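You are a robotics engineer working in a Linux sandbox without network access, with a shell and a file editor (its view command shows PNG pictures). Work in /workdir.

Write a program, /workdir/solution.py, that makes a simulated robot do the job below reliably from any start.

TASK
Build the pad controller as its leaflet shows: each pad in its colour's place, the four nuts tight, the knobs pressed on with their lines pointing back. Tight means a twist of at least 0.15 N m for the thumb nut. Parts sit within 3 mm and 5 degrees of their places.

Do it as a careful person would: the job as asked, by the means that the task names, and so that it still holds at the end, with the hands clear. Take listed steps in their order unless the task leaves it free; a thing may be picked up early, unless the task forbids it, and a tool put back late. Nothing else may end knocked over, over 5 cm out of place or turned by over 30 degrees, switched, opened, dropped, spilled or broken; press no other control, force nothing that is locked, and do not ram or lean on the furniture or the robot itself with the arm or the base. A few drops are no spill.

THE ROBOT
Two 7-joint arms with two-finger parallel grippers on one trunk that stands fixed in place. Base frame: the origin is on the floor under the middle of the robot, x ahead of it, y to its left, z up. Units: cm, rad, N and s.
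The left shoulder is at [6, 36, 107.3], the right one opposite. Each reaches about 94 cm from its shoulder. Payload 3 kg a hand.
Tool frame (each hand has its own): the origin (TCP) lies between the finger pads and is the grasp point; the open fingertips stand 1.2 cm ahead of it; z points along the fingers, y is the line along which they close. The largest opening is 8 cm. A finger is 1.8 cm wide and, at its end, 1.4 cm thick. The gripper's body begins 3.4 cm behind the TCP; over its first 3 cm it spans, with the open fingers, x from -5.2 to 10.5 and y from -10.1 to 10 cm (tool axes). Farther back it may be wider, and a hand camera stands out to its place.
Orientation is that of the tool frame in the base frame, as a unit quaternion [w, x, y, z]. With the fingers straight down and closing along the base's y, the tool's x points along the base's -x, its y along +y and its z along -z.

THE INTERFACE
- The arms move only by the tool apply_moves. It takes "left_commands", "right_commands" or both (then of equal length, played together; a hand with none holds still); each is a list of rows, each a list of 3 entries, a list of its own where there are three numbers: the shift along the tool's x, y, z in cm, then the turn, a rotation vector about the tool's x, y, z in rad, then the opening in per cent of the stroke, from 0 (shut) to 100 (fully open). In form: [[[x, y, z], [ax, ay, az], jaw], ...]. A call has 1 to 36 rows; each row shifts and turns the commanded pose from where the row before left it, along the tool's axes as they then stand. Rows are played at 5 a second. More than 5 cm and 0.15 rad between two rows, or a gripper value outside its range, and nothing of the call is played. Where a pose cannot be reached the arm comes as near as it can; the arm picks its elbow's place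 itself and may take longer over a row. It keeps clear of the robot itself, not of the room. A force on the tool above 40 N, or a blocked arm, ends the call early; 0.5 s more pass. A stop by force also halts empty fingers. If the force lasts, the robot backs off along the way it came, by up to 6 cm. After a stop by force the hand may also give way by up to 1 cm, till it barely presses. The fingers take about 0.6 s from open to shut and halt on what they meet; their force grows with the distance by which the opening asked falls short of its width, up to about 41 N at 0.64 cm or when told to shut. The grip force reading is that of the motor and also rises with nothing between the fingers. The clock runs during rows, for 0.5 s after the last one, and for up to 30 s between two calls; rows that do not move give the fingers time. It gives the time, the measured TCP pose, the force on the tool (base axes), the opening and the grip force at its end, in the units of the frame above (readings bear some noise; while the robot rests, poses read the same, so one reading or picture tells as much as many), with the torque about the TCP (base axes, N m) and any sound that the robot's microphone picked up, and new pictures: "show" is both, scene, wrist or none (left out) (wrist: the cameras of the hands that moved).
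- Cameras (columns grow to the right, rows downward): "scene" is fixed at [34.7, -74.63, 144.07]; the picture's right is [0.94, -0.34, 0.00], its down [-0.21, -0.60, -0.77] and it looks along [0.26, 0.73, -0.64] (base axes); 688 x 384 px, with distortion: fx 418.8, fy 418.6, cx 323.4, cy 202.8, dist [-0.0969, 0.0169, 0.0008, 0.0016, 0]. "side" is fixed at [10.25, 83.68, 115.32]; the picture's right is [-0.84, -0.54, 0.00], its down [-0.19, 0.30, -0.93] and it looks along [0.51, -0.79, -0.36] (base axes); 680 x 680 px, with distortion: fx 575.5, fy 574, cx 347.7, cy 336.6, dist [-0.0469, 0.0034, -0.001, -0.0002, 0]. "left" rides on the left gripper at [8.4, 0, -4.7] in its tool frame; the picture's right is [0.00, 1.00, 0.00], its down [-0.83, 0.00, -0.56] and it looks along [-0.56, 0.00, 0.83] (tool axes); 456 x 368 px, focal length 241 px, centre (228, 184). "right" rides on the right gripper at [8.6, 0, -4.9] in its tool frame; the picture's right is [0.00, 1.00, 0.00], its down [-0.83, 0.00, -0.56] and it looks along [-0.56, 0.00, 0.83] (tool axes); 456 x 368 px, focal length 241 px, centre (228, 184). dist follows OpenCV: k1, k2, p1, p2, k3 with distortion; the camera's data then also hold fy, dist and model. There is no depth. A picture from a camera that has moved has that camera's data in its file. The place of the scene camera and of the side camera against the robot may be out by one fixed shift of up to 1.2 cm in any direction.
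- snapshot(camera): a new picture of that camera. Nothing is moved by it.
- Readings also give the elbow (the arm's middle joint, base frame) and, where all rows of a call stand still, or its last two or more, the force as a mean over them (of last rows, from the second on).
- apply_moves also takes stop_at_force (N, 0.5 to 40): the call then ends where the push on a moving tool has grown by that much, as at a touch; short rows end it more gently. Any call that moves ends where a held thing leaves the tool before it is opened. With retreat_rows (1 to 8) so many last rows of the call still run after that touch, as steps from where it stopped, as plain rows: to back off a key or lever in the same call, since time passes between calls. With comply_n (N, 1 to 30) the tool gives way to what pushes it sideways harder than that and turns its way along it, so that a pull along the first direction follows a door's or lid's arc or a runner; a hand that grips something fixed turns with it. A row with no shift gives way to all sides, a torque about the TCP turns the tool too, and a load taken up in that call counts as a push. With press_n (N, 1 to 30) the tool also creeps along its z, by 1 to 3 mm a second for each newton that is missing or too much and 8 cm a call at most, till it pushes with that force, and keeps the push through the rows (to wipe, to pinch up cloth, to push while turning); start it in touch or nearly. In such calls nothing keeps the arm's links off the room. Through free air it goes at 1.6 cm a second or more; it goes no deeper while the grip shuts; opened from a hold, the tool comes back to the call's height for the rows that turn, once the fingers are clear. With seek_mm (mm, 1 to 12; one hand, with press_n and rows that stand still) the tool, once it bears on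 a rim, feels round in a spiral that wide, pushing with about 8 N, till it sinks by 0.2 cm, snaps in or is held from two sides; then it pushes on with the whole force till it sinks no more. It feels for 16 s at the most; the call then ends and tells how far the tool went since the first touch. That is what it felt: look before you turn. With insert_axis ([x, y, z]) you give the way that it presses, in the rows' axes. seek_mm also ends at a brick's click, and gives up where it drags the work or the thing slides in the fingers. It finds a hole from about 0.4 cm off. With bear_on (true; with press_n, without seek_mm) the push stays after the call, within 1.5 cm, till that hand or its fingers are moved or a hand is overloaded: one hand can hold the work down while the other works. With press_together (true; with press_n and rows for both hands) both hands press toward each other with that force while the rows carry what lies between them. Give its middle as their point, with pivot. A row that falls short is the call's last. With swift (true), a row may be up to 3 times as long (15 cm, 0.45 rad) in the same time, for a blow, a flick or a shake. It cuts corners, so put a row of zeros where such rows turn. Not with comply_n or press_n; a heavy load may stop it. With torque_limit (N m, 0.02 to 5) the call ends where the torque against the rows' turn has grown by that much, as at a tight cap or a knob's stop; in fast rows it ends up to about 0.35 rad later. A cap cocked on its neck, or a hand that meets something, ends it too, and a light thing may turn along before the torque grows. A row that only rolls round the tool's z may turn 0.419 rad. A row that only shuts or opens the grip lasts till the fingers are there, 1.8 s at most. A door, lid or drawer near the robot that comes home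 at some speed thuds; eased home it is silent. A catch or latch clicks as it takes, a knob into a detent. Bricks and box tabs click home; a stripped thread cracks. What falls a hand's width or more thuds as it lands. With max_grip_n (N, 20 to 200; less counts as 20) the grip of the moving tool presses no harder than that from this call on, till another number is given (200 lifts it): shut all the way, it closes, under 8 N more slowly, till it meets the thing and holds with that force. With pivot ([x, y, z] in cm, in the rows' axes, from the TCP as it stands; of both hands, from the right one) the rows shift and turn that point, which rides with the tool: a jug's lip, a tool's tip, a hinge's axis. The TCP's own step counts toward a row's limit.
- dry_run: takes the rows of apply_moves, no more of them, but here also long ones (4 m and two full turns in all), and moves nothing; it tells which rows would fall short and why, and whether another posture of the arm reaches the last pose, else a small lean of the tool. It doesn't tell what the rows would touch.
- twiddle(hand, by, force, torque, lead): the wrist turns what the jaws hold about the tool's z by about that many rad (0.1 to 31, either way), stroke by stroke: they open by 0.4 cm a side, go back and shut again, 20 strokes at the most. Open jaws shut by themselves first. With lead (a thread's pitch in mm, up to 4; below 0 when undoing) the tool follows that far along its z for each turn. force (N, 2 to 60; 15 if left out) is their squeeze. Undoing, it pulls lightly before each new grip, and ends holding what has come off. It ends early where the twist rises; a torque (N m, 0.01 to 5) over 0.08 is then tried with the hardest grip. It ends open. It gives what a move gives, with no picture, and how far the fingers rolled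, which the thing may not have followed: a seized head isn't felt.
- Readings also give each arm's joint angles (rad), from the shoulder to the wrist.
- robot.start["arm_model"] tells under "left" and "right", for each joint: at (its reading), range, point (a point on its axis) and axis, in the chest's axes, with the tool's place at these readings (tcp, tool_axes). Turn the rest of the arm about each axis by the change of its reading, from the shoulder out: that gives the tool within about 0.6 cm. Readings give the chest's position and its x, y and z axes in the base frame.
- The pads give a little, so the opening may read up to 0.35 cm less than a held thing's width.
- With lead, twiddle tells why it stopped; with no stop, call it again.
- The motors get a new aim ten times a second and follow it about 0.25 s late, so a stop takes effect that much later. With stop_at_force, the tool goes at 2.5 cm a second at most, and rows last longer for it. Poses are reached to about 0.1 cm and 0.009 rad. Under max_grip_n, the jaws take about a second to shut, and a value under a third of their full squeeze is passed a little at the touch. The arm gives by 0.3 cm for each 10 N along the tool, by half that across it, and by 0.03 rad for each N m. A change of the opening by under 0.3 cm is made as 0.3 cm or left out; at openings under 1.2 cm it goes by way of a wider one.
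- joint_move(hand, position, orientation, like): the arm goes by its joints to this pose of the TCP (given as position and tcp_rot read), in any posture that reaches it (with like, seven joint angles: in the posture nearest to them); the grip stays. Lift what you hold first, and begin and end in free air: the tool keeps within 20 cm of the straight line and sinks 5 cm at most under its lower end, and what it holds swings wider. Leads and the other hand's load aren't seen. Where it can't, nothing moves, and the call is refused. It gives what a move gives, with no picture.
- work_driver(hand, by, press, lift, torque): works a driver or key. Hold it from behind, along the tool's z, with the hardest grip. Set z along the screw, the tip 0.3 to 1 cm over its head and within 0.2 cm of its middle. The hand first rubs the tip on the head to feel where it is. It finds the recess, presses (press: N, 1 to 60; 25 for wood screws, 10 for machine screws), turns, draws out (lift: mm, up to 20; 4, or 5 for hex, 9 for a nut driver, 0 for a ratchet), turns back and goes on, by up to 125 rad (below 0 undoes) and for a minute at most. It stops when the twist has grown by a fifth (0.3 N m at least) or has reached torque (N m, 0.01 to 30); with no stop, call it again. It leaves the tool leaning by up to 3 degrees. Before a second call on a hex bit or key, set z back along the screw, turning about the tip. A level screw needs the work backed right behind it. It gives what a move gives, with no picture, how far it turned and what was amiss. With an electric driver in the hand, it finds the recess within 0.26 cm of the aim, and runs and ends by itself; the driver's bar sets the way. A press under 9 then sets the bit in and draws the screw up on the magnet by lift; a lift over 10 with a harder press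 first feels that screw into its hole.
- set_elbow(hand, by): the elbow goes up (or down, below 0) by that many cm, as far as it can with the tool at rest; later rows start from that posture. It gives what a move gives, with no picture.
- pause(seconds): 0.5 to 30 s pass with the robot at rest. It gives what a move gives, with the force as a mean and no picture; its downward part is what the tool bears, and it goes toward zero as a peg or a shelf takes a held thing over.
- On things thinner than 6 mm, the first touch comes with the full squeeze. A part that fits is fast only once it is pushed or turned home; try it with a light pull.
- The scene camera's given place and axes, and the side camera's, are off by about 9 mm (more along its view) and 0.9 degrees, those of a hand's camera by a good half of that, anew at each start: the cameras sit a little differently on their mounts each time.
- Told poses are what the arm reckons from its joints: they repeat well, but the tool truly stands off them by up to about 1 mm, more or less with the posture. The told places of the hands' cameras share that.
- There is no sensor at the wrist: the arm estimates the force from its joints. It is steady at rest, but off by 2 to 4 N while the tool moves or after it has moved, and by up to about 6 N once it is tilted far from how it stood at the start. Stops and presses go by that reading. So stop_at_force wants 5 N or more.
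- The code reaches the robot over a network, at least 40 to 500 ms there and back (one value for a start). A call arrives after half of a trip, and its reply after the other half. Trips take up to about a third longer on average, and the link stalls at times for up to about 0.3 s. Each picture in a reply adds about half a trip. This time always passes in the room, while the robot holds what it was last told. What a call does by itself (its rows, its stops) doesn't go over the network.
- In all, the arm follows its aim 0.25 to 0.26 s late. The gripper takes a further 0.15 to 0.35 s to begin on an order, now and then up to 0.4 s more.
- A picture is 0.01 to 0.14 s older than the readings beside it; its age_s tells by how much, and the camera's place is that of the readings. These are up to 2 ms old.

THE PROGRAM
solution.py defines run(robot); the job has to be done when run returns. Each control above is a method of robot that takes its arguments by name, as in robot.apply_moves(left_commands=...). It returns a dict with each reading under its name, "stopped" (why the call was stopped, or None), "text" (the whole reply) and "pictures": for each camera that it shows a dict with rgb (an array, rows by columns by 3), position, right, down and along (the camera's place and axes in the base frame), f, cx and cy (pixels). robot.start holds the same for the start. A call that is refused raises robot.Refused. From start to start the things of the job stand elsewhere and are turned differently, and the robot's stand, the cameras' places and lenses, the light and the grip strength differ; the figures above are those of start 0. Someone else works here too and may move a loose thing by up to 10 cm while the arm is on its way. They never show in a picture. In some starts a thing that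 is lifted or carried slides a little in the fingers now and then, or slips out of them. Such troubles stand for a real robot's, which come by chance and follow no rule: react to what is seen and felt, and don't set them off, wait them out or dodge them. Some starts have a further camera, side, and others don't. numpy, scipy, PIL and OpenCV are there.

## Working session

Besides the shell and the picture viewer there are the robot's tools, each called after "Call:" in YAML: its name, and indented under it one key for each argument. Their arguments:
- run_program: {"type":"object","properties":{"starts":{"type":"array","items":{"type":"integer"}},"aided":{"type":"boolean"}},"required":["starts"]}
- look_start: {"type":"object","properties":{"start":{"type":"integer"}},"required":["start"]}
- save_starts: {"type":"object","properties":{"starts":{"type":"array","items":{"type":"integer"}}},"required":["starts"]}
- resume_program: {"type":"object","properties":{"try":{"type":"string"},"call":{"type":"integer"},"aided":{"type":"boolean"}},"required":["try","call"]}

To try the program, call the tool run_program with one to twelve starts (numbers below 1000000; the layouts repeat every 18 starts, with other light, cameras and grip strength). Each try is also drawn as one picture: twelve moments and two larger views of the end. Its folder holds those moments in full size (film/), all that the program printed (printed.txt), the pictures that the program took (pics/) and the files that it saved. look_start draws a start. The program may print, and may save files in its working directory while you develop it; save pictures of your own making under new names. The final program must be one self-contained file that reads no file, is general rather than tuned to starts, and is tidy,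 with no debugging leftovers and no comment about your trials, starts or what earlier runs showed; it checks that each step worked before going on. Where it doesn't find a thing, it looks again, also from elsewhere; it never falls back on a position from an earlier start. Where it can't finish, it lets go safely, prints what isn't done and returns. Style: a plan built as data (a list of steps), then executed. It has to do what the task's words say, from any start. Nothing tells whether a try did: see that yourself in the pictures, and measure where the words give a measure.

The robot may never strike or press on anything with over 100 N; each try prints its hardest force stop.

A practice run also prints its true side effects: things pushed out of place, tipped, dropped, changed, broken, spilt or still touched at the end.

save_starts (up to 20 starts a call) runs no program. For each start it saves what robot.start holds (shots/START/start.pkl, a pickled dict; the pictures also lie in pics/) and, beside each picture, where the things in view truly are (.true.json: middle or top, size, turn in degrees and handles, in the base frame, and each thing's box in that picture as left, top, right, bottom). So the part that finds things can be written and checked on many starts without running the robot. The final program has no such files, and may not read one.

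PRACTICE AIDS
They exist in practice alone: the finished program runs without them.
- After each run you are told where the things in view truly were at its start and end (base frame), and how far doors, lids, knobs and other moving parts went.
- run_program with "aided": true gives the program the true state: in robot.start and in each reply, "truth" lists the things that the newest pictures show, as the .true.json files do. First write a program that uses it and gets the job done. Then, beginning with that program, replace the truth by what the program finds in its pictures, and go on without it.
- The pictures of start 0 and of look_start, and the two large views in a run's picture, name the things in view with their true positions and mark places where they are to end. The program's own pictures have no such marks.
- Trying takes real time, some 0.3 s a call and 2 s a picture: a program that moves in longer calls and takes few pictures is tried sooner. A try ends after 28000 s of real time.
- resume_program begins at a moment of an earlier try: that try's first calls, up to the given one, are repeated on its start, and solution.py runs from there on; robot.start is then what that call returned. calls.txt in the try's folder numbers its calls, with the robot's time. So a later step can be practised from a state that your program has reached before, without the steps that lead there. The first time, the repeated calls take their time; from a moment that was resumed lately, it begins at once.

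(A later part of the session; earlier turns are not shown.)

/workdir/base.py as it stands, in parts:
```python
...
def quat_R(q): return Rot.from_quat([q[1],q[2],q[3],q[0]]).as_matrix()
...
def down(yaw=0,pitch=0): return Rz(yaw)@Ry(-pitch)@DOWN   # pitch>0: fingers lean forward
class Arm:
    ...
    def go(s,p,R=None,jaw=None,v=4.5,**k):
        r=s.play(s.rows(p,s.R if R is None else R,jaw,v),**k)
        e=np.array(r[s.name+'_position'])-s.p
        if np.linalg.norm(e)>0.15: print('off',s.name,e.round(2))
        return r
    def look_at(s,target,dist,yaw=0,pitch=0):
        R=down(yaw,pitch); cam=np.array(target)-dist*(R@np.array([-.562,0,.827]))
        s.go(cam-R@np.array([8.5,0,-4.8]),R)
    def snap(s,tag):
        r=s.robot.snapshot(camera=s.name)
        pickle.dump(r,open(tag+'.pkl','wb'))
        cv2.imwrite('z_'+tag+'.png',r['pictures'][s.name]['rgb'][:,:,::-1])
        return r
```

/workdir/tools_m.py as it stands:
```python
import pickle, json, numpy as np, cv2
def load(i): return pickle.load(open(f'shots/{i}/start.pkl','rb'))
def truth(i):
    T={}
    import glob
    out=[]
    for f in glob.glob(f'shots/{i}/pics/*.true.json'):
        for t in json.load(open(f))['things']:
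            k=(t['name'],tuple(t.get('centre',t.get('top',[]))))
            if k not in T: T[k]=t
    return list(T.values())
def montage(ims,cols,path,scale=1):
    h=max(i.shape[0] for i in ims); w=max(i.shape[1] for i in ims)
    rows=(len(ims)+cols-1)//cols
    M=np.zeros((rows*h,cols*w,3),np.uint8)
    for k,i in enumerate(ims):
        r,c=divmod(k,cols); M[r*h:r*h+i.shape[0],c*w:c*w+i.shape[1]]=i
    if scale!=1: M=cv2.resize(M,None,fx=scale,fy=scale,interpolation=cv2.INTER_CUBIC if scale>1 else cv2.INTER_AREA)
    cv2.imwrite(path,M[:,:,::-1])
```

Call:
run_program:
  starts: [0]
  aided: true

```text
start 0: the program ran to its end; ended at 38 s after 29 calls; force stops 0; side effects: none; picture: runs/003_start0/film.png
truly, at the start (base frame, cm): pad circuit board middle [68.9, 32.8, 77.3], turned 7.0 degrees; face plate middle [67.0, -17.6, 76.1], turned 176.0 degrees; yellow drum pad middle [61.4, 3.8, 74.7], turned -79.0 degrees; purple drum pad middle [57.6, 12.1, 74.7], turned 33.0 degrees; purple drum pad middle [48.4, -8.2, 74.7], turned -61.0 degrees; blue drum pad middle [50.4, 7.8, 74.7], turned 64.0 degrees; red drum pad middle [51.0, 20.0, 74.7], turned -24.0 degrees; yellow drum pad middle [55.3, 1.3, 74.7], turned 98.0 degrees; red drum pad middle [58.7, -4.8, 74.7], turned -67.0 degrees; blue drum pad middle [57.4, 19.2, 74.7], turned 117.0 degrees; thumb nut middle [59.3, -33.3, 74.7], turned -135.0 degrees; thumb nut middle [65.3, -38.4, 74.7], turned 54.0 degrees; thumb nut middle [53.2, -37.6, 74.7], turned 56.0 degrees; thumb nut middle [71.3, -30.8, 74.7], turned 43.0 degrees; black knob middle [55.3, 44.5, 74.9], turned -83.0 degrees; black knob middle [68.8, 46.0, 74.9], turned -67.0 degrees
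truly, at the end (base frame, cm): pad circuit board middle [68.9, 32.8, 77.3], turned 7.0 degrees; face plate middle [67.0, -17.6, 76.1], turned 176.0 degrees; yellow drum pad middle [61.4, 3.8, 74.7], turned -79.0 degrees; purple drum pad middle [57.6, 12.1, 74.7], turned 33.0 degrees; purple drum pad middle [48.4, -8.2, 74.7], turned -61.0 degrees; blue drum pad middle [50.4, 7.8, 74.7], turned 64.0 degrees; red drum pad middle [51.0, 20.0, 74.7], turned -24.0 degrees; yellow drum pad middle [55.3, 1.3, 74.7], turned 98.0 degrees; red drum pad middle [58.7, -4.8, 74.7], turned -67.0 degrees; blue drum pad middle [57.4, 19.2, 74.7], turned 117.0 degrees; thumb nut middle [59.3, -33.3, 74.7], turned -135.0 degrees; thumb nut middle [65.3, -38.4, 74.7], turned 54.0 degrees; thumb nut middle [53.2, -37.6, 74.7], turned 56.0 degrees; thumb nut middle [71.3, -30.8, 74.7], turned 43.0 degrees; black knob middle [55.3, 44.5, 74.9], turned -83.0 degrees; black knob middle [68.8, 46.0, 74.9], turned -67.0 degrees
['Refused', 'start']
time_s: 2.5
left_position: [48.56, 35.78, 104.76]
left_tcp_rot: [-0.001, 0.0, 1.0, 0.0]
left_wrist_force: [-0.5, 0.4, -0.4]
left_torque: [-0.07, 0.05, 0.03]
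left_width: 7.99
left_gripper_force: 0.1
left_joint angles: [0.019, -0.34, -0.014, 2.498, -0.005, 0.986, 0.009]
left_elbow: [3.2, 36.2, 139.8]
right_position: [44.98, -24.94, 105.01]
right_tcp_rot: [0.0, -0.001, 1.0, 0.0]
right_wrist_force: [-0.7, -0.1, 0.3]
right_torque: [-0.06, 0.13, -0.31]
right_width: 7.99
right_gripper_force: 0.0
right_joint angles: [0.421, -0.414, -0.138, 2.553, -0.066, 1.0, 0.328]
right_elbow: [1.69, -39.22, 139.51]
right joints allow a turn about the tool's z of: [1.92, -4.712]
chest position: [-0.01, -0.01, 107.29]
chest axes: [[1.0, 0.0, 0.0], [0.0, 1.0, 0.0], [0.0, 0.0, 1.0]]
taken dict_keys(['stopped', 'text', 'taken', 'truth', 'pictures'])
```

```bash
cd /workdir && ls runs/003_start0 runs/003_start0/* | head -80; cat runs/003_start0/calls.txt | head -8; python3 -c "
from tools_m import *
d='runs/003_start0/'
import glob,os
f=lambda t: pickle.load(open(glob.glob(d+'**/'+t+'.pkl',recursive=True)[0],'rb'))
g=lambda t: list(f(t)['pictures'].values())[0]['rgb']
montage([g(t) for t in ['leaf1','leaf2']],2,'tmp/m1.png',2)
montage([g(t) for t in ['board1','board2','board3','case1','case2','plate1']],3,'tmp/m2.png',1.45)
montage([g(t) for t in ['plate2','knob1','knob2','pad1','nut1']],3,'tmp/m3.png',1.45)
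"
```

```text
runs/003_start0/board1.pkl
runs/003_start0/board2.pkl
runs/003_start0/board3.pkl
runs/003_start0/calls.txt
runs/003_start0/case1.pkl
runs/003_start0/case2.pkl
runs/003_start0/film.png
runs/003_start0/knob1.pkl
runs/003_start0/knob2.pkl
runs/003_start0/leaf1.pkl
runs/003_start0/leaf2.pkl
runs/003_start0/nut1.pkl
runs/003_start0/pad1.pkl
runs/003_start0/plate1.pkl
runs/003_start0/plate2.pkl
runs/003_start0/printed.txt
runs/003_start0/solution.py
runs/003_start0/z_board1.png
runs/003_start0/z_board2.png
runs/003_start0/z_board3.png
runs/003_start0/z_case1.png
runs/003_start0/z_case2.png
runs/003_start0/z_knob1.png
runs/003_start0/z_knob2.png
runs/003_start0/z_leaf1.png
runs/003_start0/z_leaf2.png
runs/003_start0/z_nut1.png
runs/003_start0/z_pad1.png
runs/003_start0/z_plate1.png
runs/003_start0/z_plate2.png

runs/003_start0:
board1.pkl
board2.pkl
board3.pkl
calls.txt
case1.pkl
case2.pkl
film
film.png
knob1.pkl
knob2.pkl
leaf1.pkl
leaf2.pkl
nut1.pkl
pad1.pkl
pics
plate1.pkl
plate2.pkl
printed.txt
solution.py
z_board1.png
z_board2.png
z_board3.png
z_case1.png
z_case2.png
z_knob1.png
z_knob2.png
z_leaf1.png
z_leaf2.png
z_nut1.png
z_pad1.png
z_plate1.png
z_plate2.png

runs/003_start0/film:
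00_0s.png
01_6s.png
02_6s.png
03_12s.png
04_18s.png
05_18s.png
06_25s.png
07_25s.png
08_30s.png
09_35s.png
10_35s.png
11_38s.png

runs/003_start0/pics:
1 2.5 s apply_moves
2 4.4 s apply_moves
3 4.8 s snapshot
4 6.4 s apply_moves
5 6.7 s snapshot
6 9.2 s apply_moves
7 9.5 s snapshot
8 11.3 s apply_moves
```

View /workdir/tmp/m1.png

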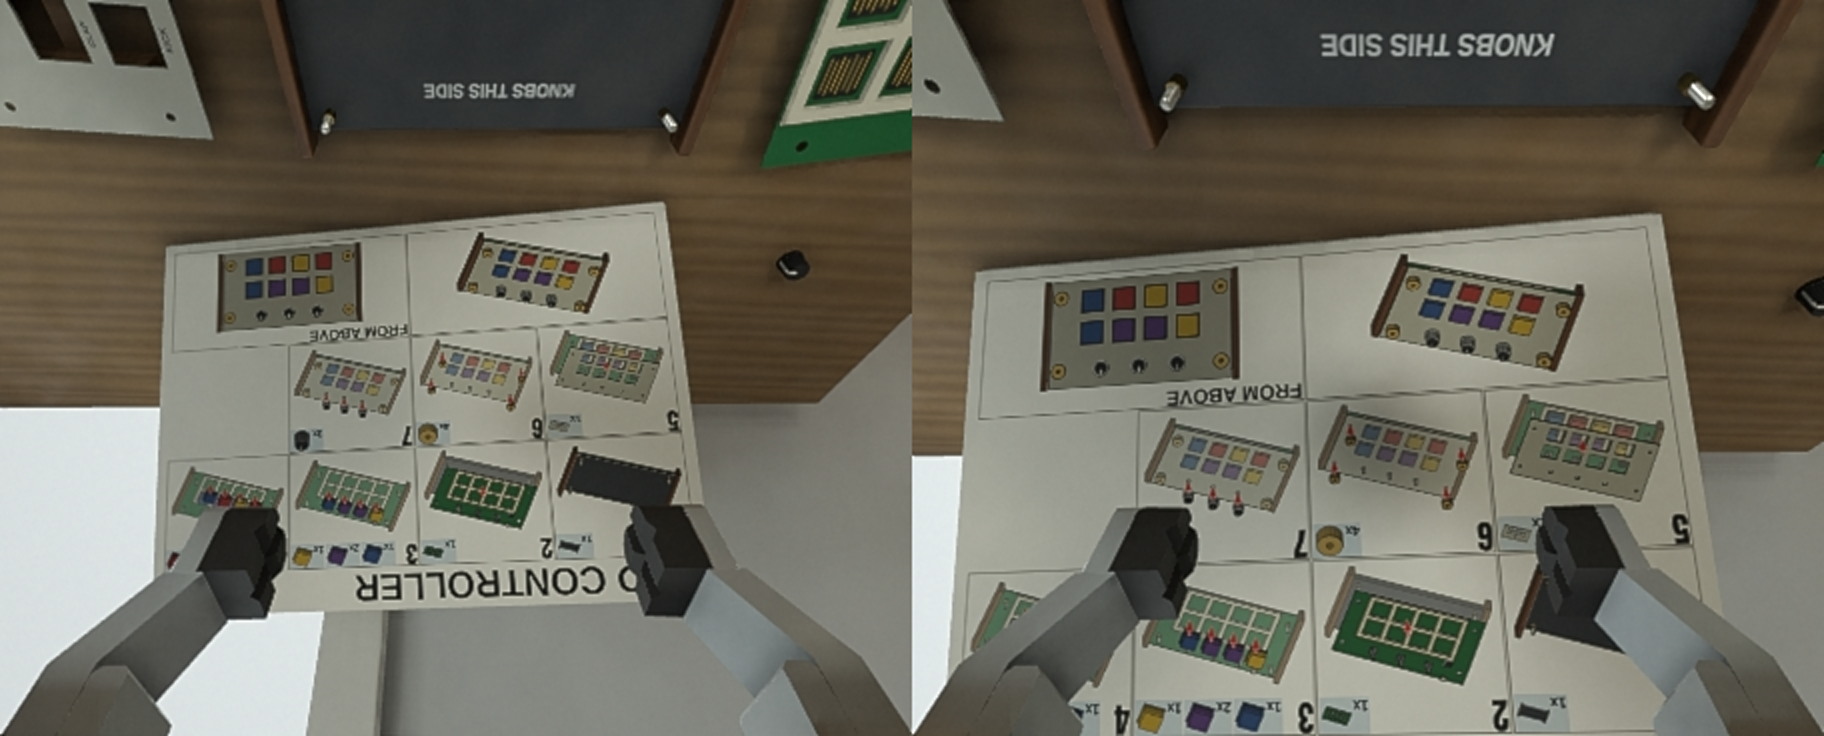

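View /workdir/tmp/m2.png

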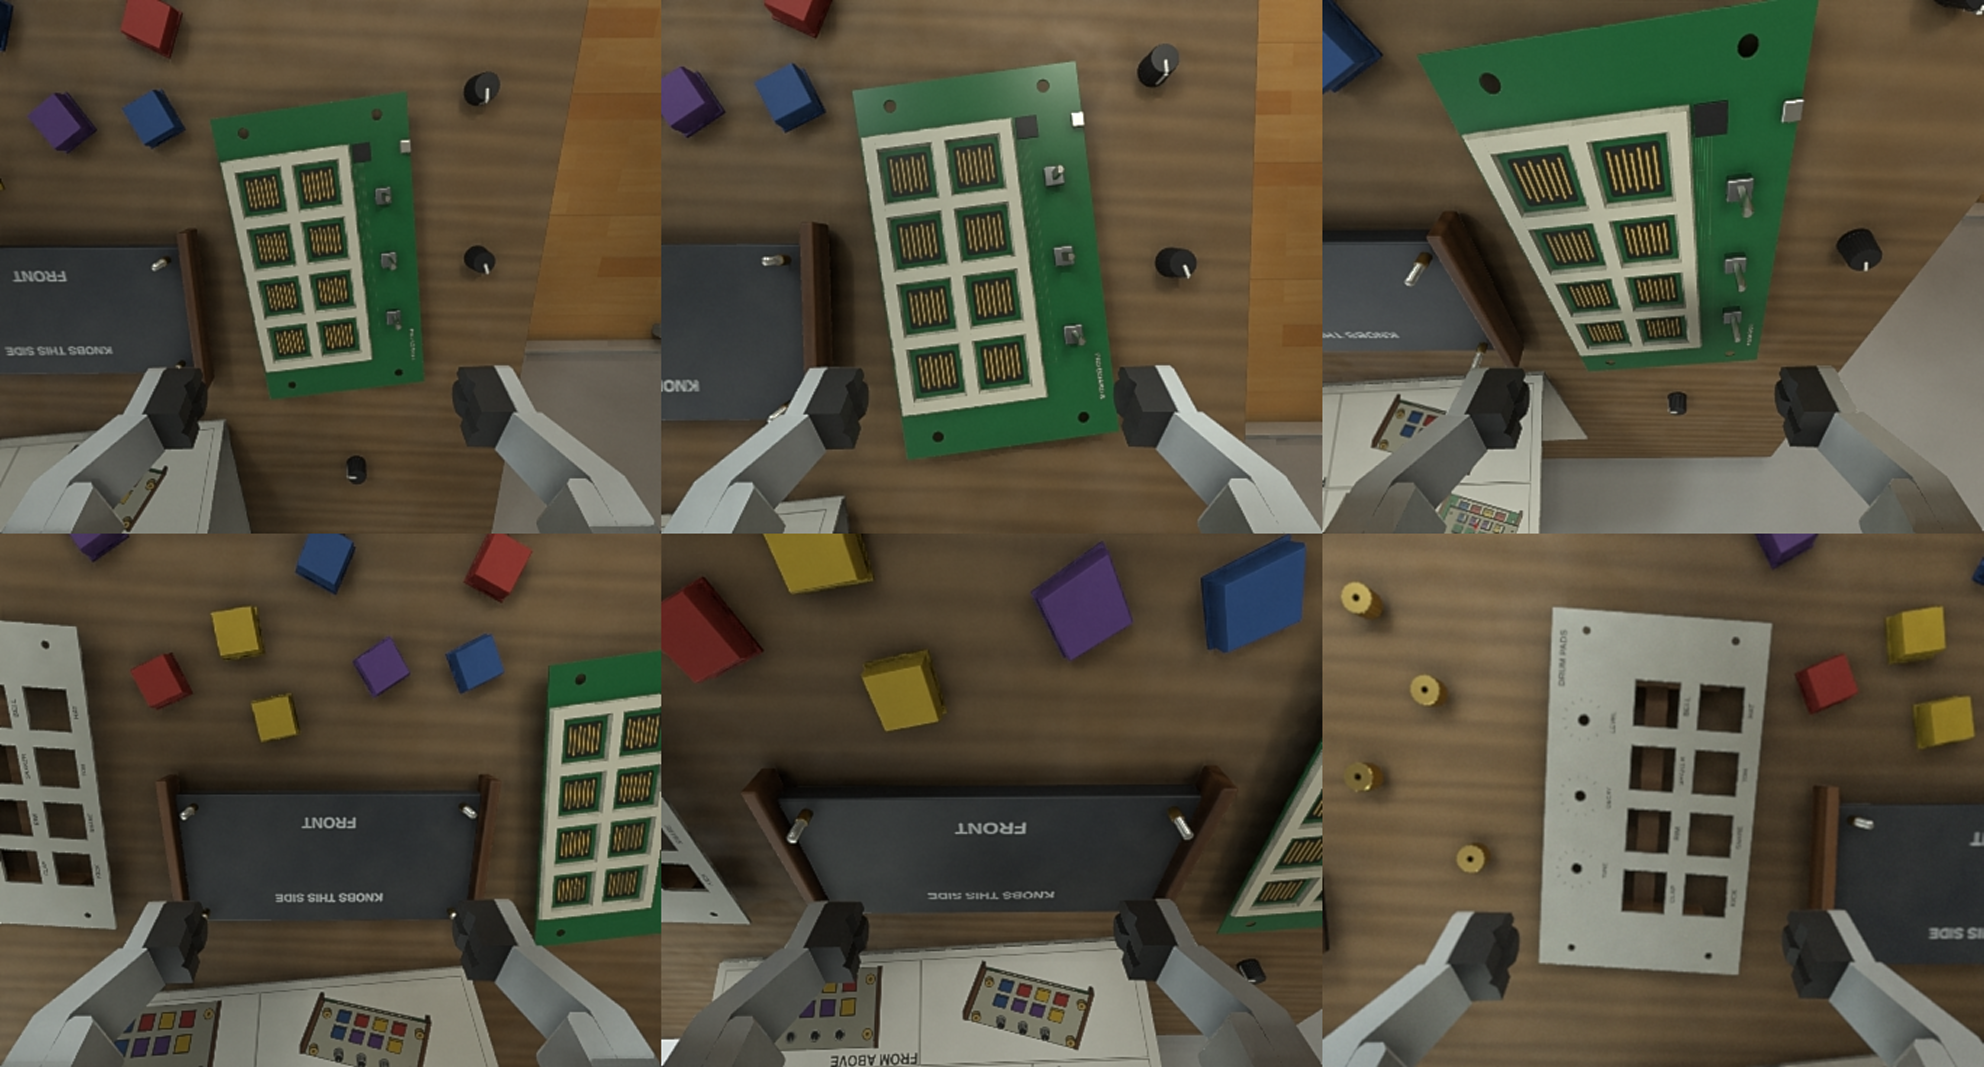

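View /workdir/tmp/m3.png

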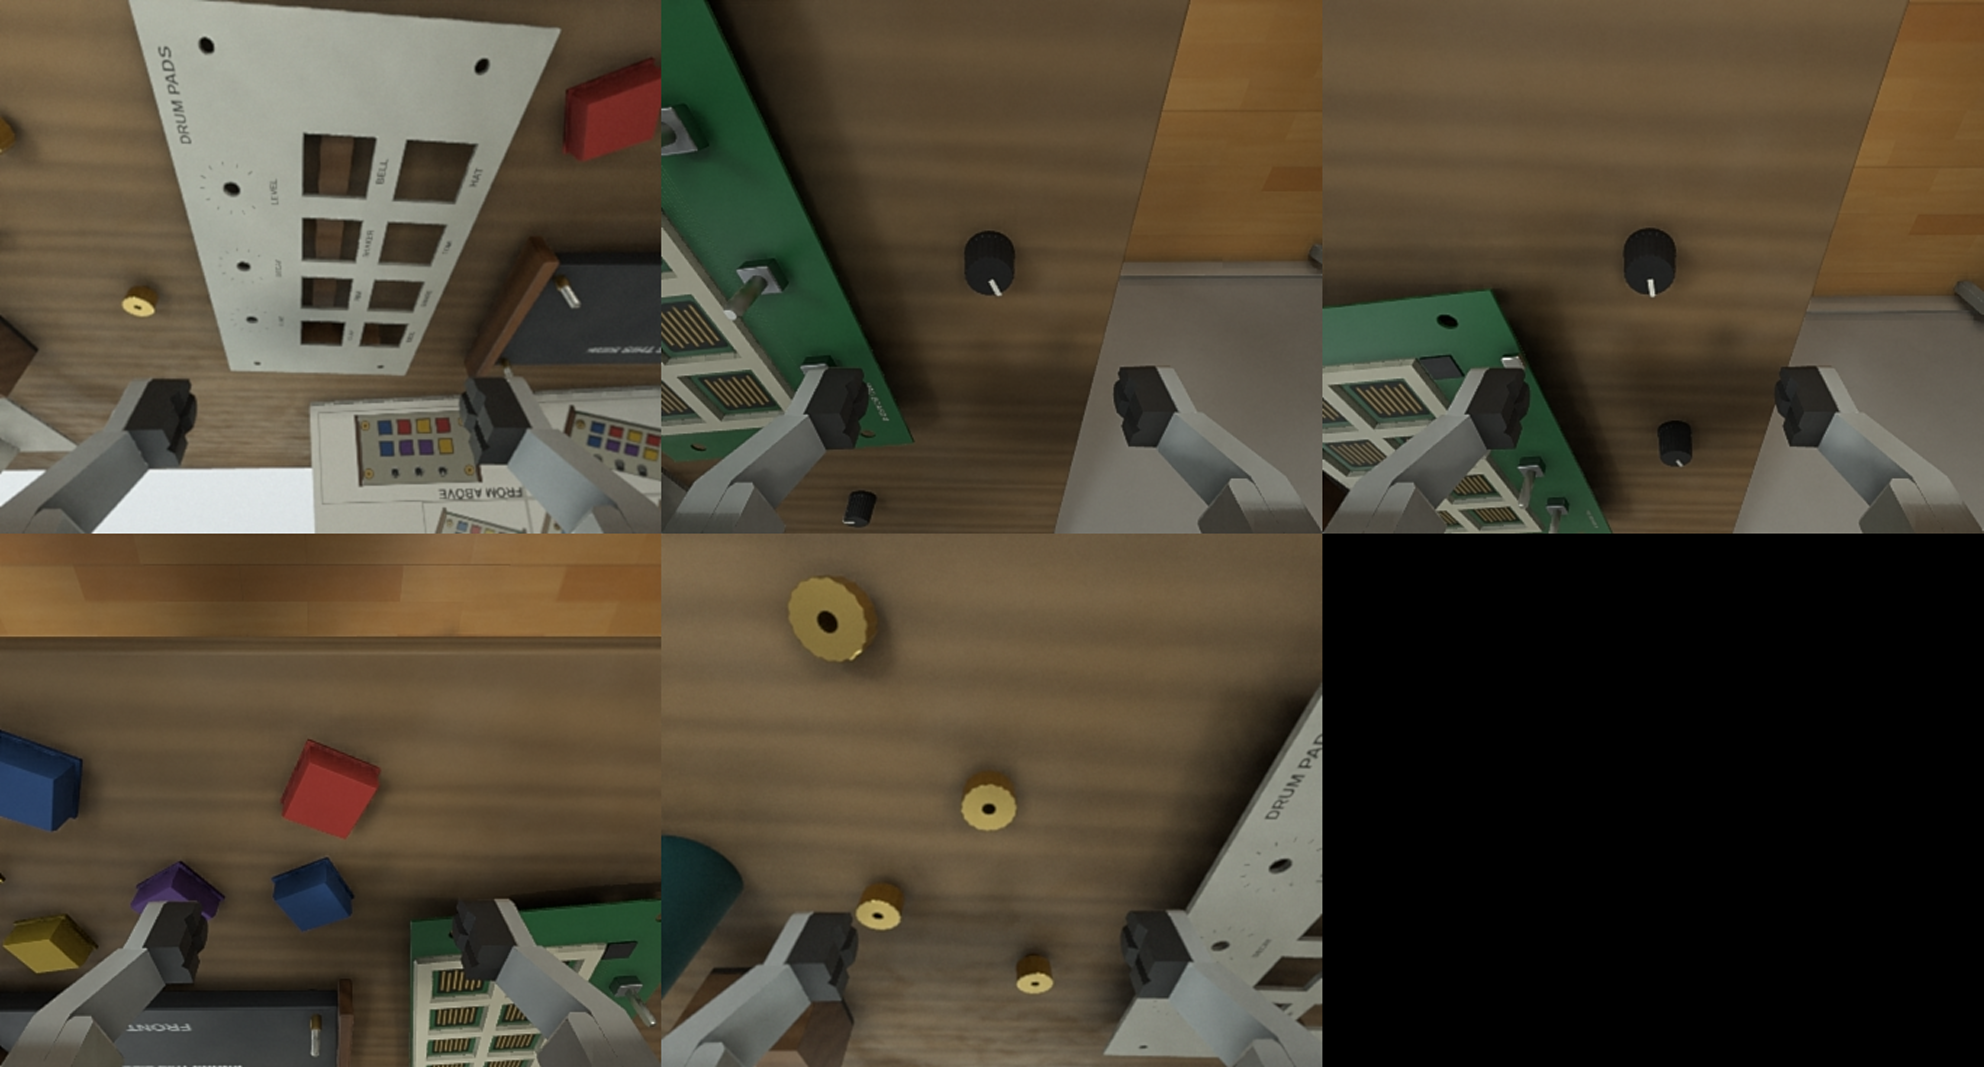

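```bash
cd /workdir && python3 -c "
from tools_m import *
montage([load(i)['pictures']['right']['rgb'][::-1,::-1] for i in range(18)],5,'tmp/m1.png',0.9)
montage([load(i)['pictures']['left']['rgb'][::-1,::-1] for i in range(18)],5,'tmp/m2.png',0.9)
"
```

```text
(no output)
```

View /workdir/tmp/m1.png

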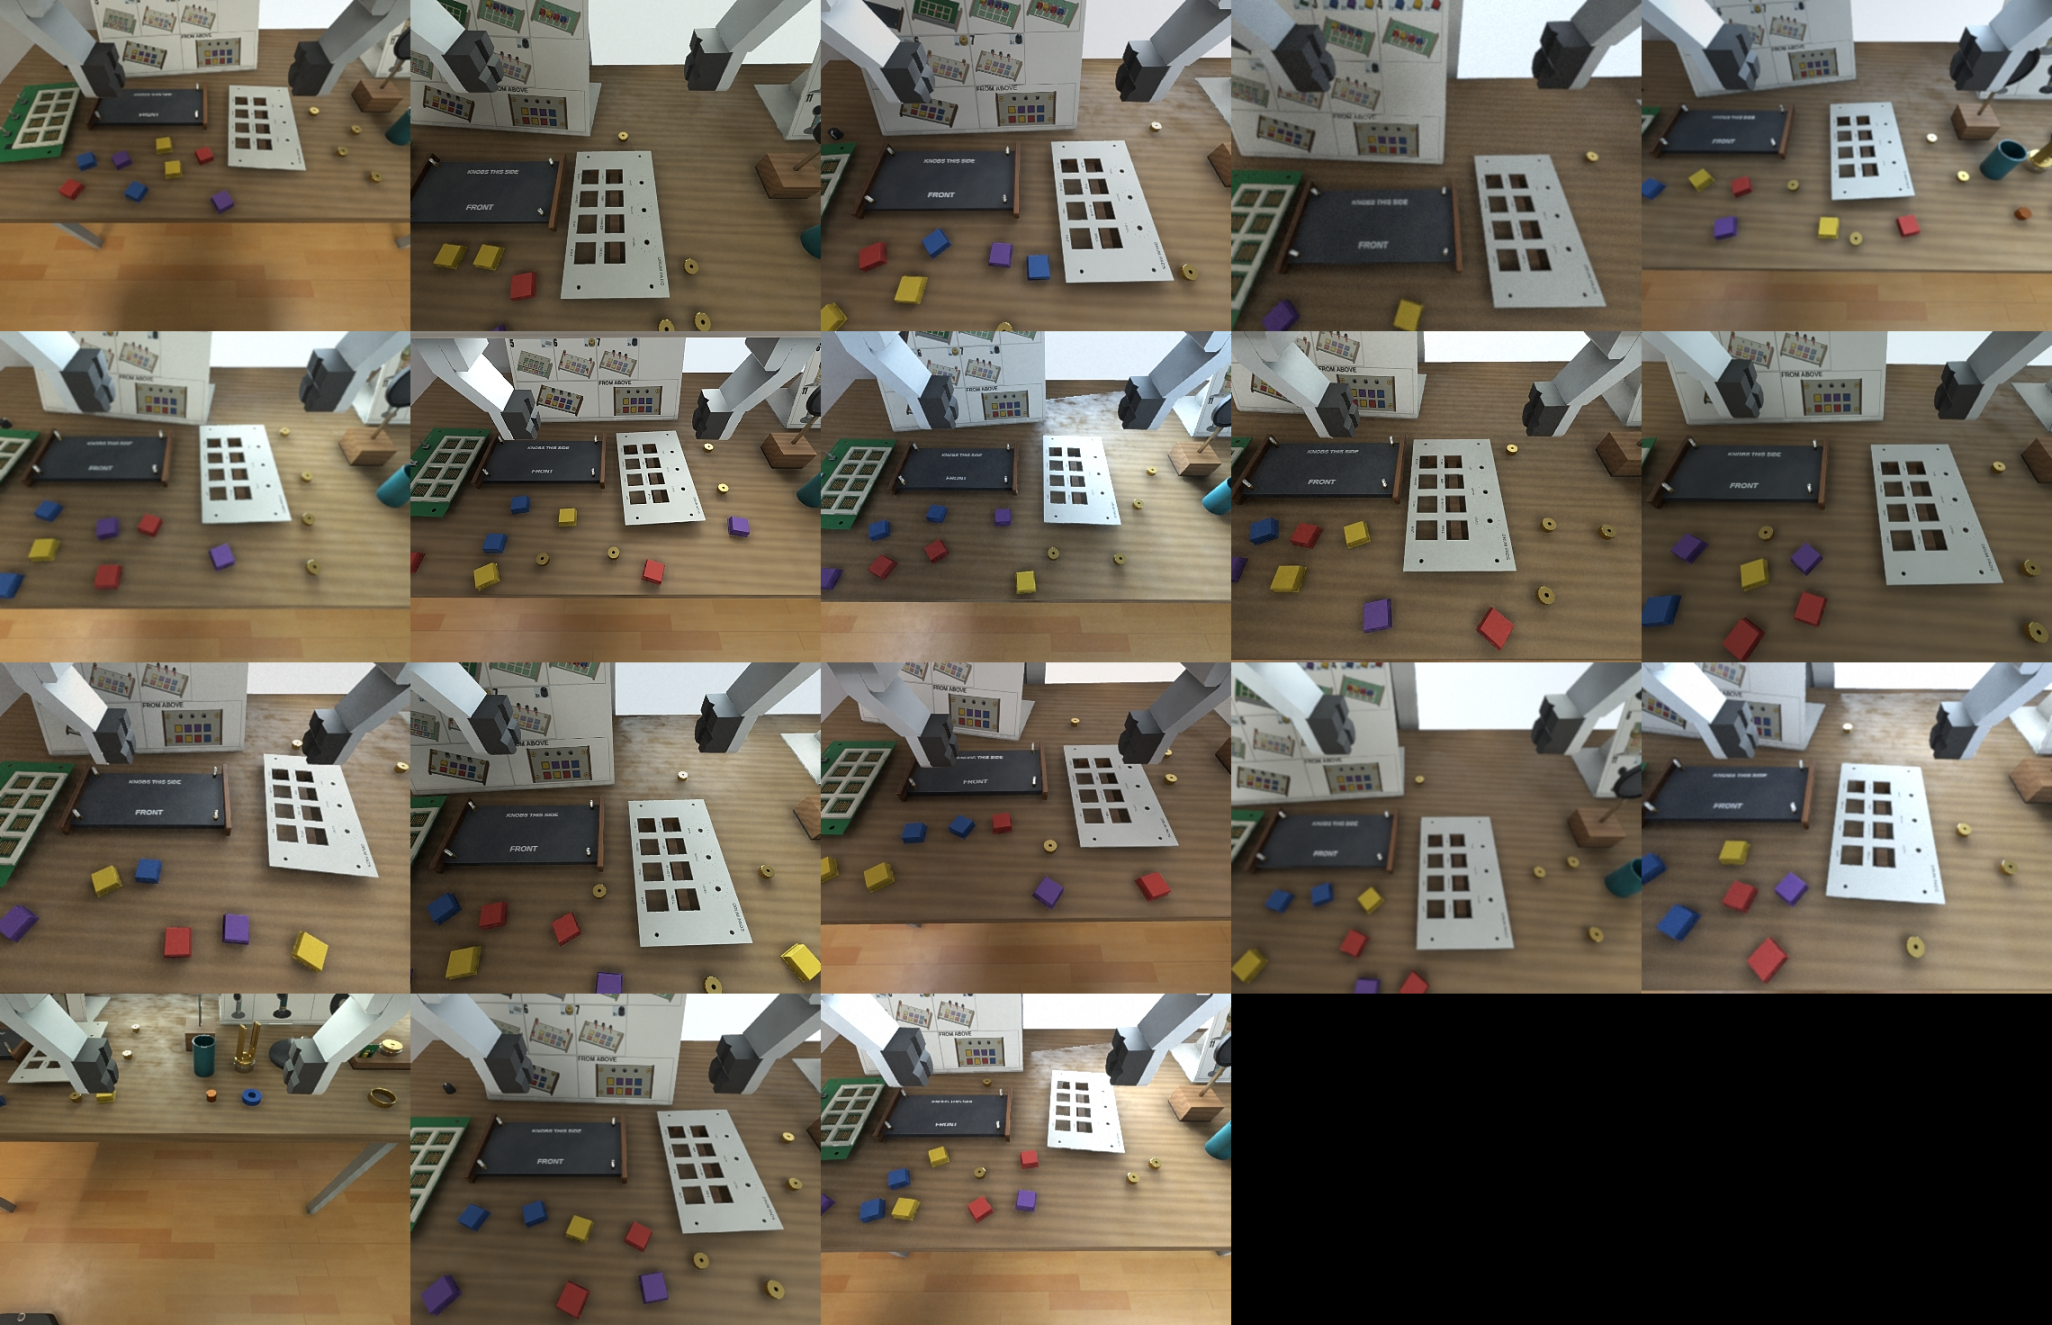

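View /workdir/tmp/m2.png

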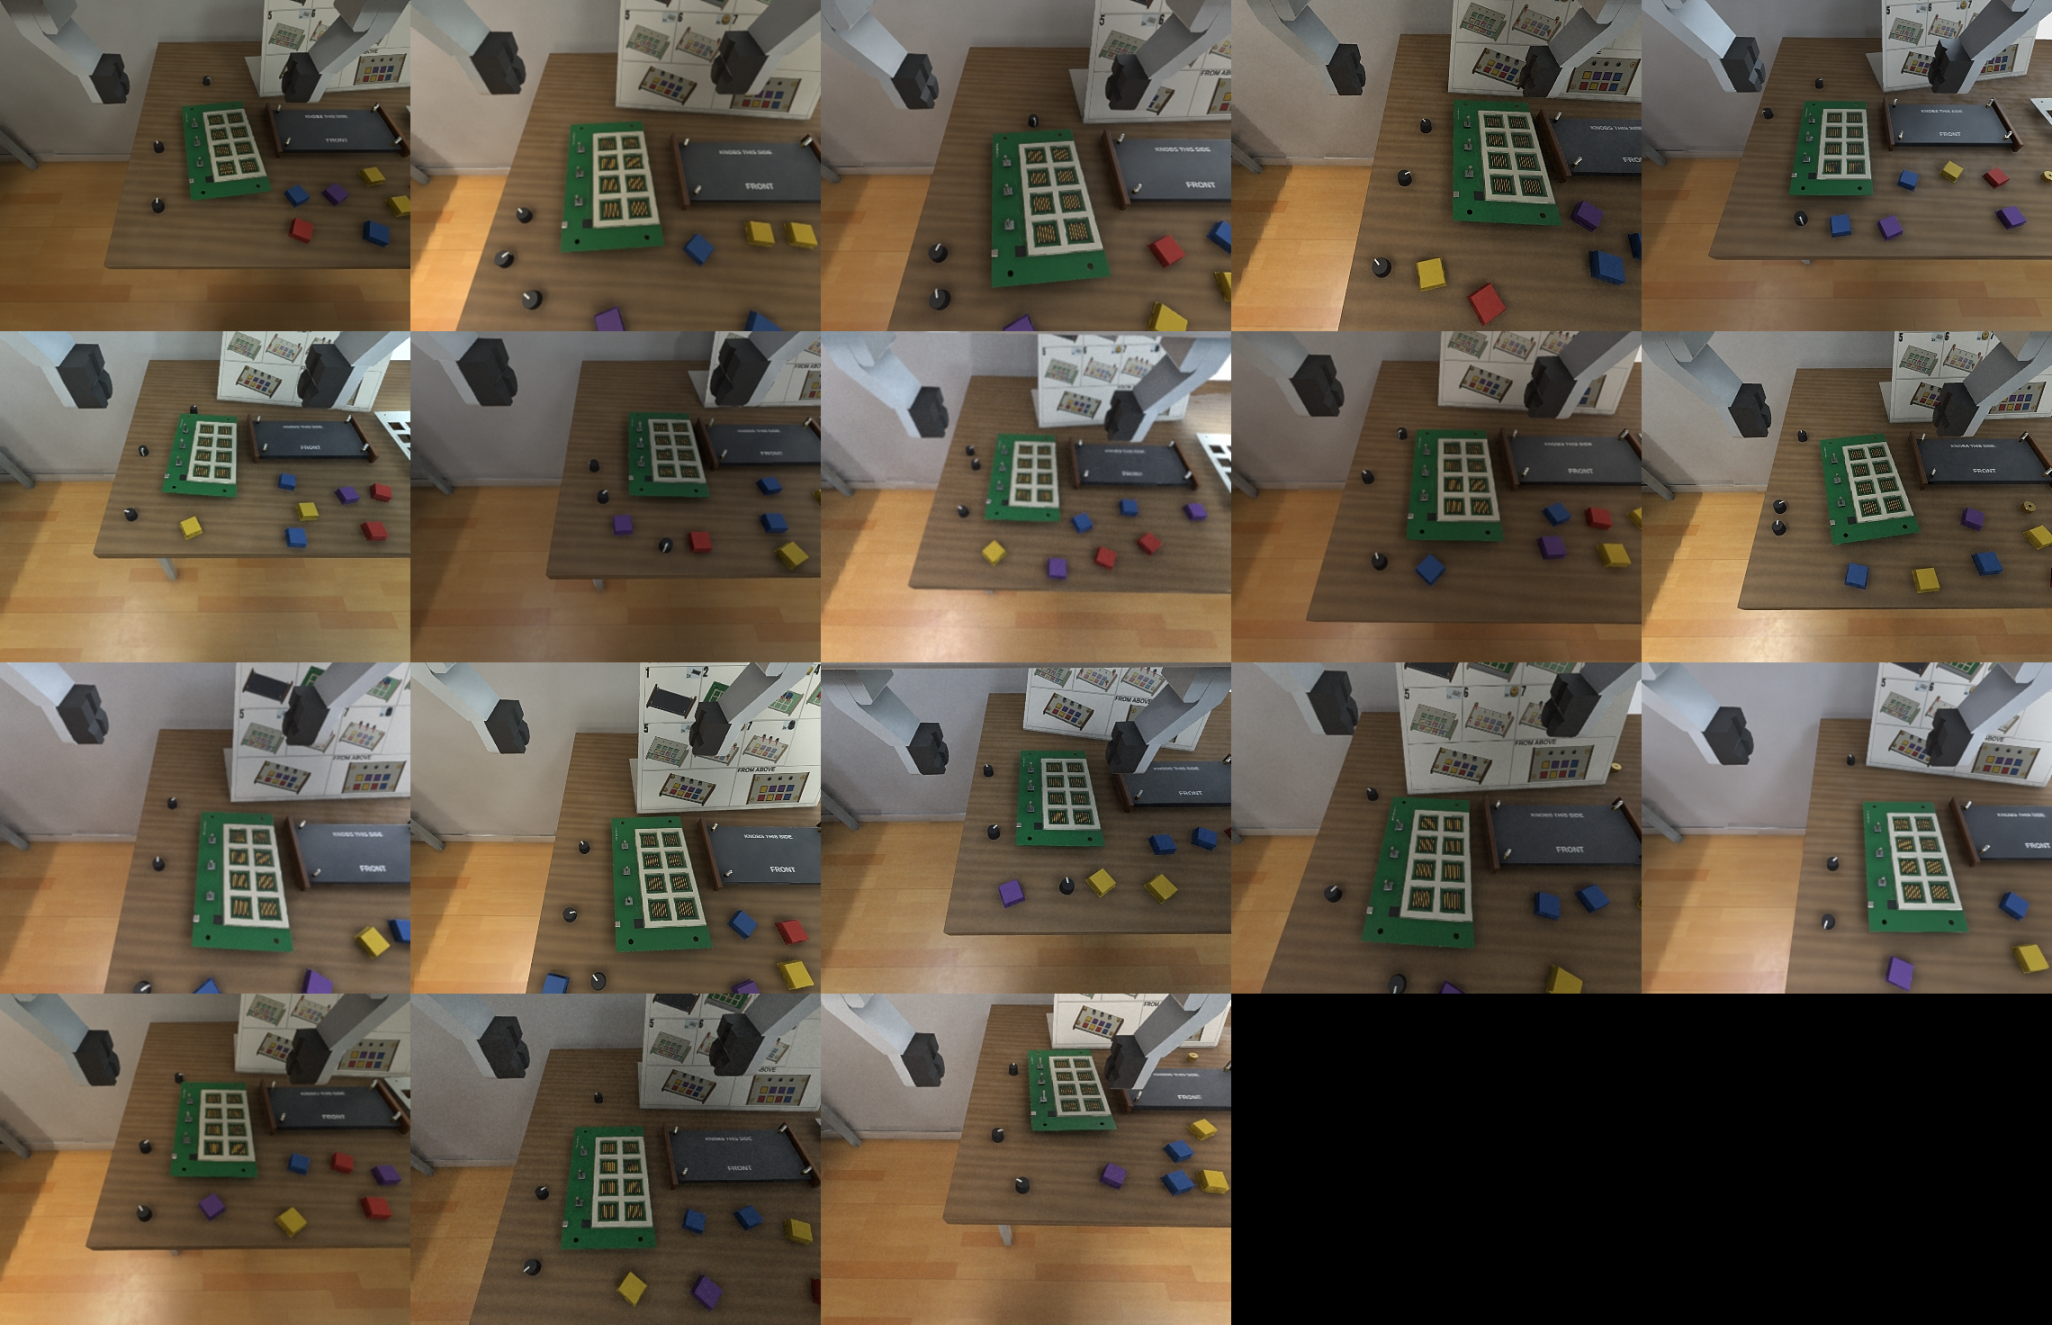

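```bash
cd /workdir && python3 -c "
from tools_m import *
from base import *
for i in range(18):
    s=load(i)
    o=''
    for h in ['left','right']:
        R=quat_R(s[h+'_tcp_rot']);p=np.array(s[h+'_position']);c=s['pictures'][h]
        o+=f\" {h} {(R.T@(c['position']-p)).round(2)} {(R.T@c['along']).round(3)} {c['f']} {c['cx']} {c['cy']}\"
    print(i,o)
"
cat > ex1.py <<'E'
def run(robot):
    L=Arm(robot,'left');Rr=Arm(robot,'right')
    Rr.go([45,-35,105])
    k=0
    def v(A,t,d,y,p,tag):
        A.look_at(t,d,y,p); A.snap(tag)
    v(L,[68.9,32.8,76],24,0,-0.55,'b0')
    v(L,[68.9,32.8,76],24,-1.0,-0.4,'b1')
    v(L,[68.9,34,76],20,-1.5,0,'b2')
    v(L,[69,37,78],13,-1.5,-0.1,'b3')
    v(L,[68.9,37,77],17,-1.5,0.55,'b4')
    L.go(L.p+[0,0,10])
    v(L,[68.9,32.8,76],24,0.8,-0.2,'b5')
    v(L,[62,33,76],17,0,0.65,'b6')
    L.go(L.p+[0,0,10])
    v(L,[64,37,78],13,0,-0.4,'b7')
    v(L,[70,37,78],13,0,-0.6,'b8')
    v(L,[68,8,75],24,0,-0.55,'c0')
    v(L,[66,17,75],14,0,0.3,'c1')
    v(L,[66,17,75],18,0.3,0.55,'c2')
    L.go(L.p+[0,0,10])
    v(L,[68,8,75],24,-0.8,-0.3,'c3')
    v(L,[51,20,75],12,0,0.6,'p0')
    L.go(L.p+[0,0,10])
    v(L,[55.3,44.5,75],12,0,0.6,'k0')
    L.go(L.p+[0,0,10])
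    L.go([50,40,100],down())
    v(Rr,[67,-17.6,76],22,0,-0.55,'f0')
    v(Rr,[67,-17.6,76],24,0.9,-0.3,'f1')
    v(Rr,[67,-17.6,76],24,-0.9,-0.3,'f2')
    v(Rr,[67,-17.6,76],22,1.5,-0.1,'f3')
    v(Rr,[68,8,75],24,0.8,-0.3,'c4')
    v(Rr,[66,-3,75],15,0,0.3,'c5')
    v(Rr,[60,-17.6,75.5],17,0,0.65,'f4')
    Rr.go(Rr.p+[0,0,10])
    v(Rr,[53.2,-37.6,75],12,0,0.6,'n0')
    Rr.go(Rr.p+[0,0,10])
E
cat base.py ex1.py > solution.py
```

```text
0  left [ 8.44  0.03 -4.7 ] [-0.562  0.     0.827] 240.7 228.0 184.0 right [ 8.77  0.11 -4.79] [-0.563 -0.     0.826] 240.7 228.0 184.0
1  left [ 8.63 -0.03 -4.9 ] [-0.561 -0.     0.828] 240.7 228.0 184.0 right [ 8.57 -0.16 -4.82] [-0.562 -0.     0.827] 240.7 228.0 184.0
2  left [ 8.66 -0.02 -4.83] [-0.563  0.001  0.826] 240.7 228.0 184.0 right [ 8.47  0.13 -4.83] [-0.564  0.001  0.826] 240.7 228.0 184.0
3  left [ 8.6  -0.05 -4.92] [-0.562  0.     0.827] 240.7 228.0 184.0 right [ 8.45 -0.12 -4.79] [-0.563  0.     0.826] 240.7 228.0 184.0
4  left [ 8.63 -0.02 -4.93] [-0.561  0.002  0.828] 240.7 228.0 184.0 right [ 8.64 -0.16 -4.82] [-0.562  0.001  0.827] 240.7 228.0 184.0
5  left [ 8.62 -0.01 -4.9 ] [-0.563  0.001  0.826] 240.7 228.0 184.0 right [ 8.73 -0.05 -4.83] [-0.563  0.     0.827] 240.7 228.0 184.0
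6  left [ 8.62 -0.01 -4.89] [-0.564 -0.001  0.826] 240.7 228.0 184.0 right [ 8.52 -0.21 -4.52] [-0.564 -0.     0.826] 240.7 228.0 184.0
7  left [ 8.57  0.02 -4.89] [-0.563 -0.001  0.827] 240.7 228.0 184.0 right [ 8.55  0.1  -4.85] [-0.563  0.001  0.827] 240.7 228.0 184.0
8  left [ 8.61  0.   -4.88] [-0.562  0.002  0.827] 240.7 228.0 184.0 right [ 8.54 -0.13 -4.82] [-0.563  0.002  0.827] 240.7 228.0 184.0
9  left [ 8.57  0.02 -4.9 ] [-0.562 -0.001  0.827] 240.7 228.0 184.0 right [ 8.47  0.07 -4.81] [-0.561  0.001  0.827] 240.7 228.0 184.0
10  left [ 8.66 -0.01 -4.88] [-0.563  0.001  0.826] 240.7 228.0 184.0 right [ 8.66 -0.14 -4.8 ] [-0.563  0.002  0.827] 240.7 228.0 184.0
11  left [ 8.64 -0.02 -4.91] [-0.564 -0.     0.826] 240.7 228.0 184.0 right [ 8.48 -0.11 -4.79] [-0.563 -0.     0.826] 240.7 228.0 184.0
12  left [ 8.61 -0.04 -4.89] [-0.562  0.     0.827] 240.7 228.0 184.0 right [ 8.48 -0.08 -4.86] [-0.562  0.     0.827] 240.7 228.0 184.0
13  left [ 8.62 -0.02 -4.91] [-0.562 -0.001  0.827] 240.7 228.0 184.0 right [ 8.71 -0.04 -4.83] [-0.563 -0.     0.826] 240.7 228.0 184.0
14  left [ 8.61 -0.02 -4.91] [-0.562  0.     0.828] 240.7 228.0 184.0 right [ 8.45  0.07 -4.8 ] [-0.562  0.001  0.827] 240.7 228.0 184.0
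15  left [ 8.56 -0.02 -4.9 ] [-0.564  0.001  0.826] 240.7 228.0 184.0 right [ 8.42 -0.01 -4.81] [-0.564 -0.     0.826] 240.7 228.0 184.0
16  left [ 8.63  0.   -4.89] [-0.563 -0.002  0.827] 240.7 228.0 184.0 right [ 8.58 -0.16 -4.82] [-0.562 -0.002  0.827] 240.7 228.0 184.0
17  left [ 8.63 -0.04 -4.9 ] [-0.563  0.     0.827] 240.7 228.0 184.0 right [ 8.45 -0.13 -4.8 ] [-0.563  0.001  0.826] 240.7 228.0 184.0
```

Call:
run_program:
  starts: [0]
  aided: true

```text
start 0: the program ran to its end; ended at 88 s after 55 calls; force stops 0; side effects: none; picture: runs/004_start0/film.png
truly, at the start (base frame, cm): pad circuit board middle [68.9, 32.8, 77.3], turned 7.0 degrees; face plate middle [67.0, -17.6, 76.1], turned 176.0 degrees; yellow drum pad middle [61.4, 3.8, 74.7], turned -79.0 degrees; purple drum pad middle [57.6, 12.1, 74.7], turned 33.0 degrees; purple drum pad middle [48.4, -8.2, 74.7], turned -61.0 degrees; blue drum pad middle [50.4, 7.8, 74.7], turned 64.0 degrees; red drum pad middle [51.0, 20.0, 74.7], turned -24.0 degrees; yellow drum pad middle [55.3, 1.3, 74.7], turned 98.0 degrees; red drum pad middle [58.7, -4.8, 74.7], turned -67.0 degrees; blue drum pad middle [57.4, 19.2, 74.7], turned 117.0 degrees; thumb nut middle [59.3, -33.3, 74.7], turned -135.0 degrees; thumb nut middle [65.3, -38.4, 74.7], turned 54.0 degrees; thumb nut middle [53.2, -37.6, 74.7], turned 56.0 degrees; thumb nut middle [71.3, -30.8, 74.7], turned 43.0 degrees; black knob middle [55.3, 44.5, 74.9], turned -83.0 degrees; black knob middle [68.8, 46.0, 74.9], turned -67.0 degrees
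truly, at the end (base frame, cm): pad circuit board middle [68.9, 32.8, 77.3], turned 7.0 degrees; face plate middle [67.0, -17.6, 76.1], turned 176.0 degrees; yellow drum pad middle [61.4, 3.8, 74.7], turned -79.0 degrees; purple drum pad middle [57.6, 12.1, 74.7], turned 33.0 degrees; purple drum pad middle [48.4, -8.2, 74.7], turned -61.0 degrees; blue drum pad middle [50.4, 7.8, 74.7], turned 64.0 degrees; red drum pad middle [51.0, 20.0, 74.7], turned -24.0 degrees; yellow drum pad middle [55.3, 1.3, 74.7], turned 98.0 degrees; red drum pad middle [58.7, -4.8, 74.7], turned -67.0 degrees; blue drum pad middle [57.4, 19.2, 74.7], turned 117.0 degrees; thumb nut middle [59.3, -33.3, 74.7], turned -135.0 degrees; thumb nut middle [65.3, -38.4, 74.7], turned 54.0 degrees; thumb nut middle [53.2, -37.6, 74.7], turned 56.0 degrees; thumb nut middle [71.3, -30.8, 74.7], turned 43.0 degrees; black knob middle [55.3, 44.5, 74.9], turned -83.0 degrees; black knob middle [68.8, 46.0, 74.9], turned -67.0 degrees
off left [ 0.03 -0.16  0.01]
off left [-0.02 -0.25  0.03]
off left [-0.77 -0.13  0.07]
off left [-0.71  3.2  -0.9 ]
off left [-0.6   3.15 -1.14]
off left [-0.61  3.15 -1.12]
off left [-0.81  3.23 -1.18]
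off left [-0.66  3.2  -0.88]
off left [-0.58  3.15 -1.43]
off left [-0.68  3.18 -1.37]
off left [-0.64  3.12 -1.41]
off left [-0.87  3.14 -1.46]
off left [-1.04  3.22 -1.55]
off right [-0.09 -2.03 -0.15]
off right [ 0.52 -2.05 -0.28]
off right [ 1.21 -2.65 -0.57]
off right [ 1.18 -2.67 -0.55]
off right [2.56 4.65 3.77]
off right [2.37 4.54 3.72]
```

```bash
cd /workdir && cat >> tools_m.py <<'E'
import glob
def pk(run,t):
    return pickle.load(open(glob.glob(f'runs/{run:03d}_*/{t}.pkl')[0],'rb'))
def im(run,t): return list(pk(run,t)['pictures'].values())[0]['rgb']
def show(run,tags,cols=3,scale=1.45,path='tmp/m1.png',flip=True):
    montage([im(run,t)[::-1,::-1] if flip else im(run,t) for t in tags.split()],cols,path,scale)
E
python3 -c "
from tools_m import *
show(4,'b2 b3 b4 b6 b7 b8')
show(4,'c0 c1 c2 c5 p0 k0',path='tmp/m2.png')
show(4,'f0 f3 f4 n0 c4 b0',path='tmp/m3.png')
"
```

```text
(no output)
```

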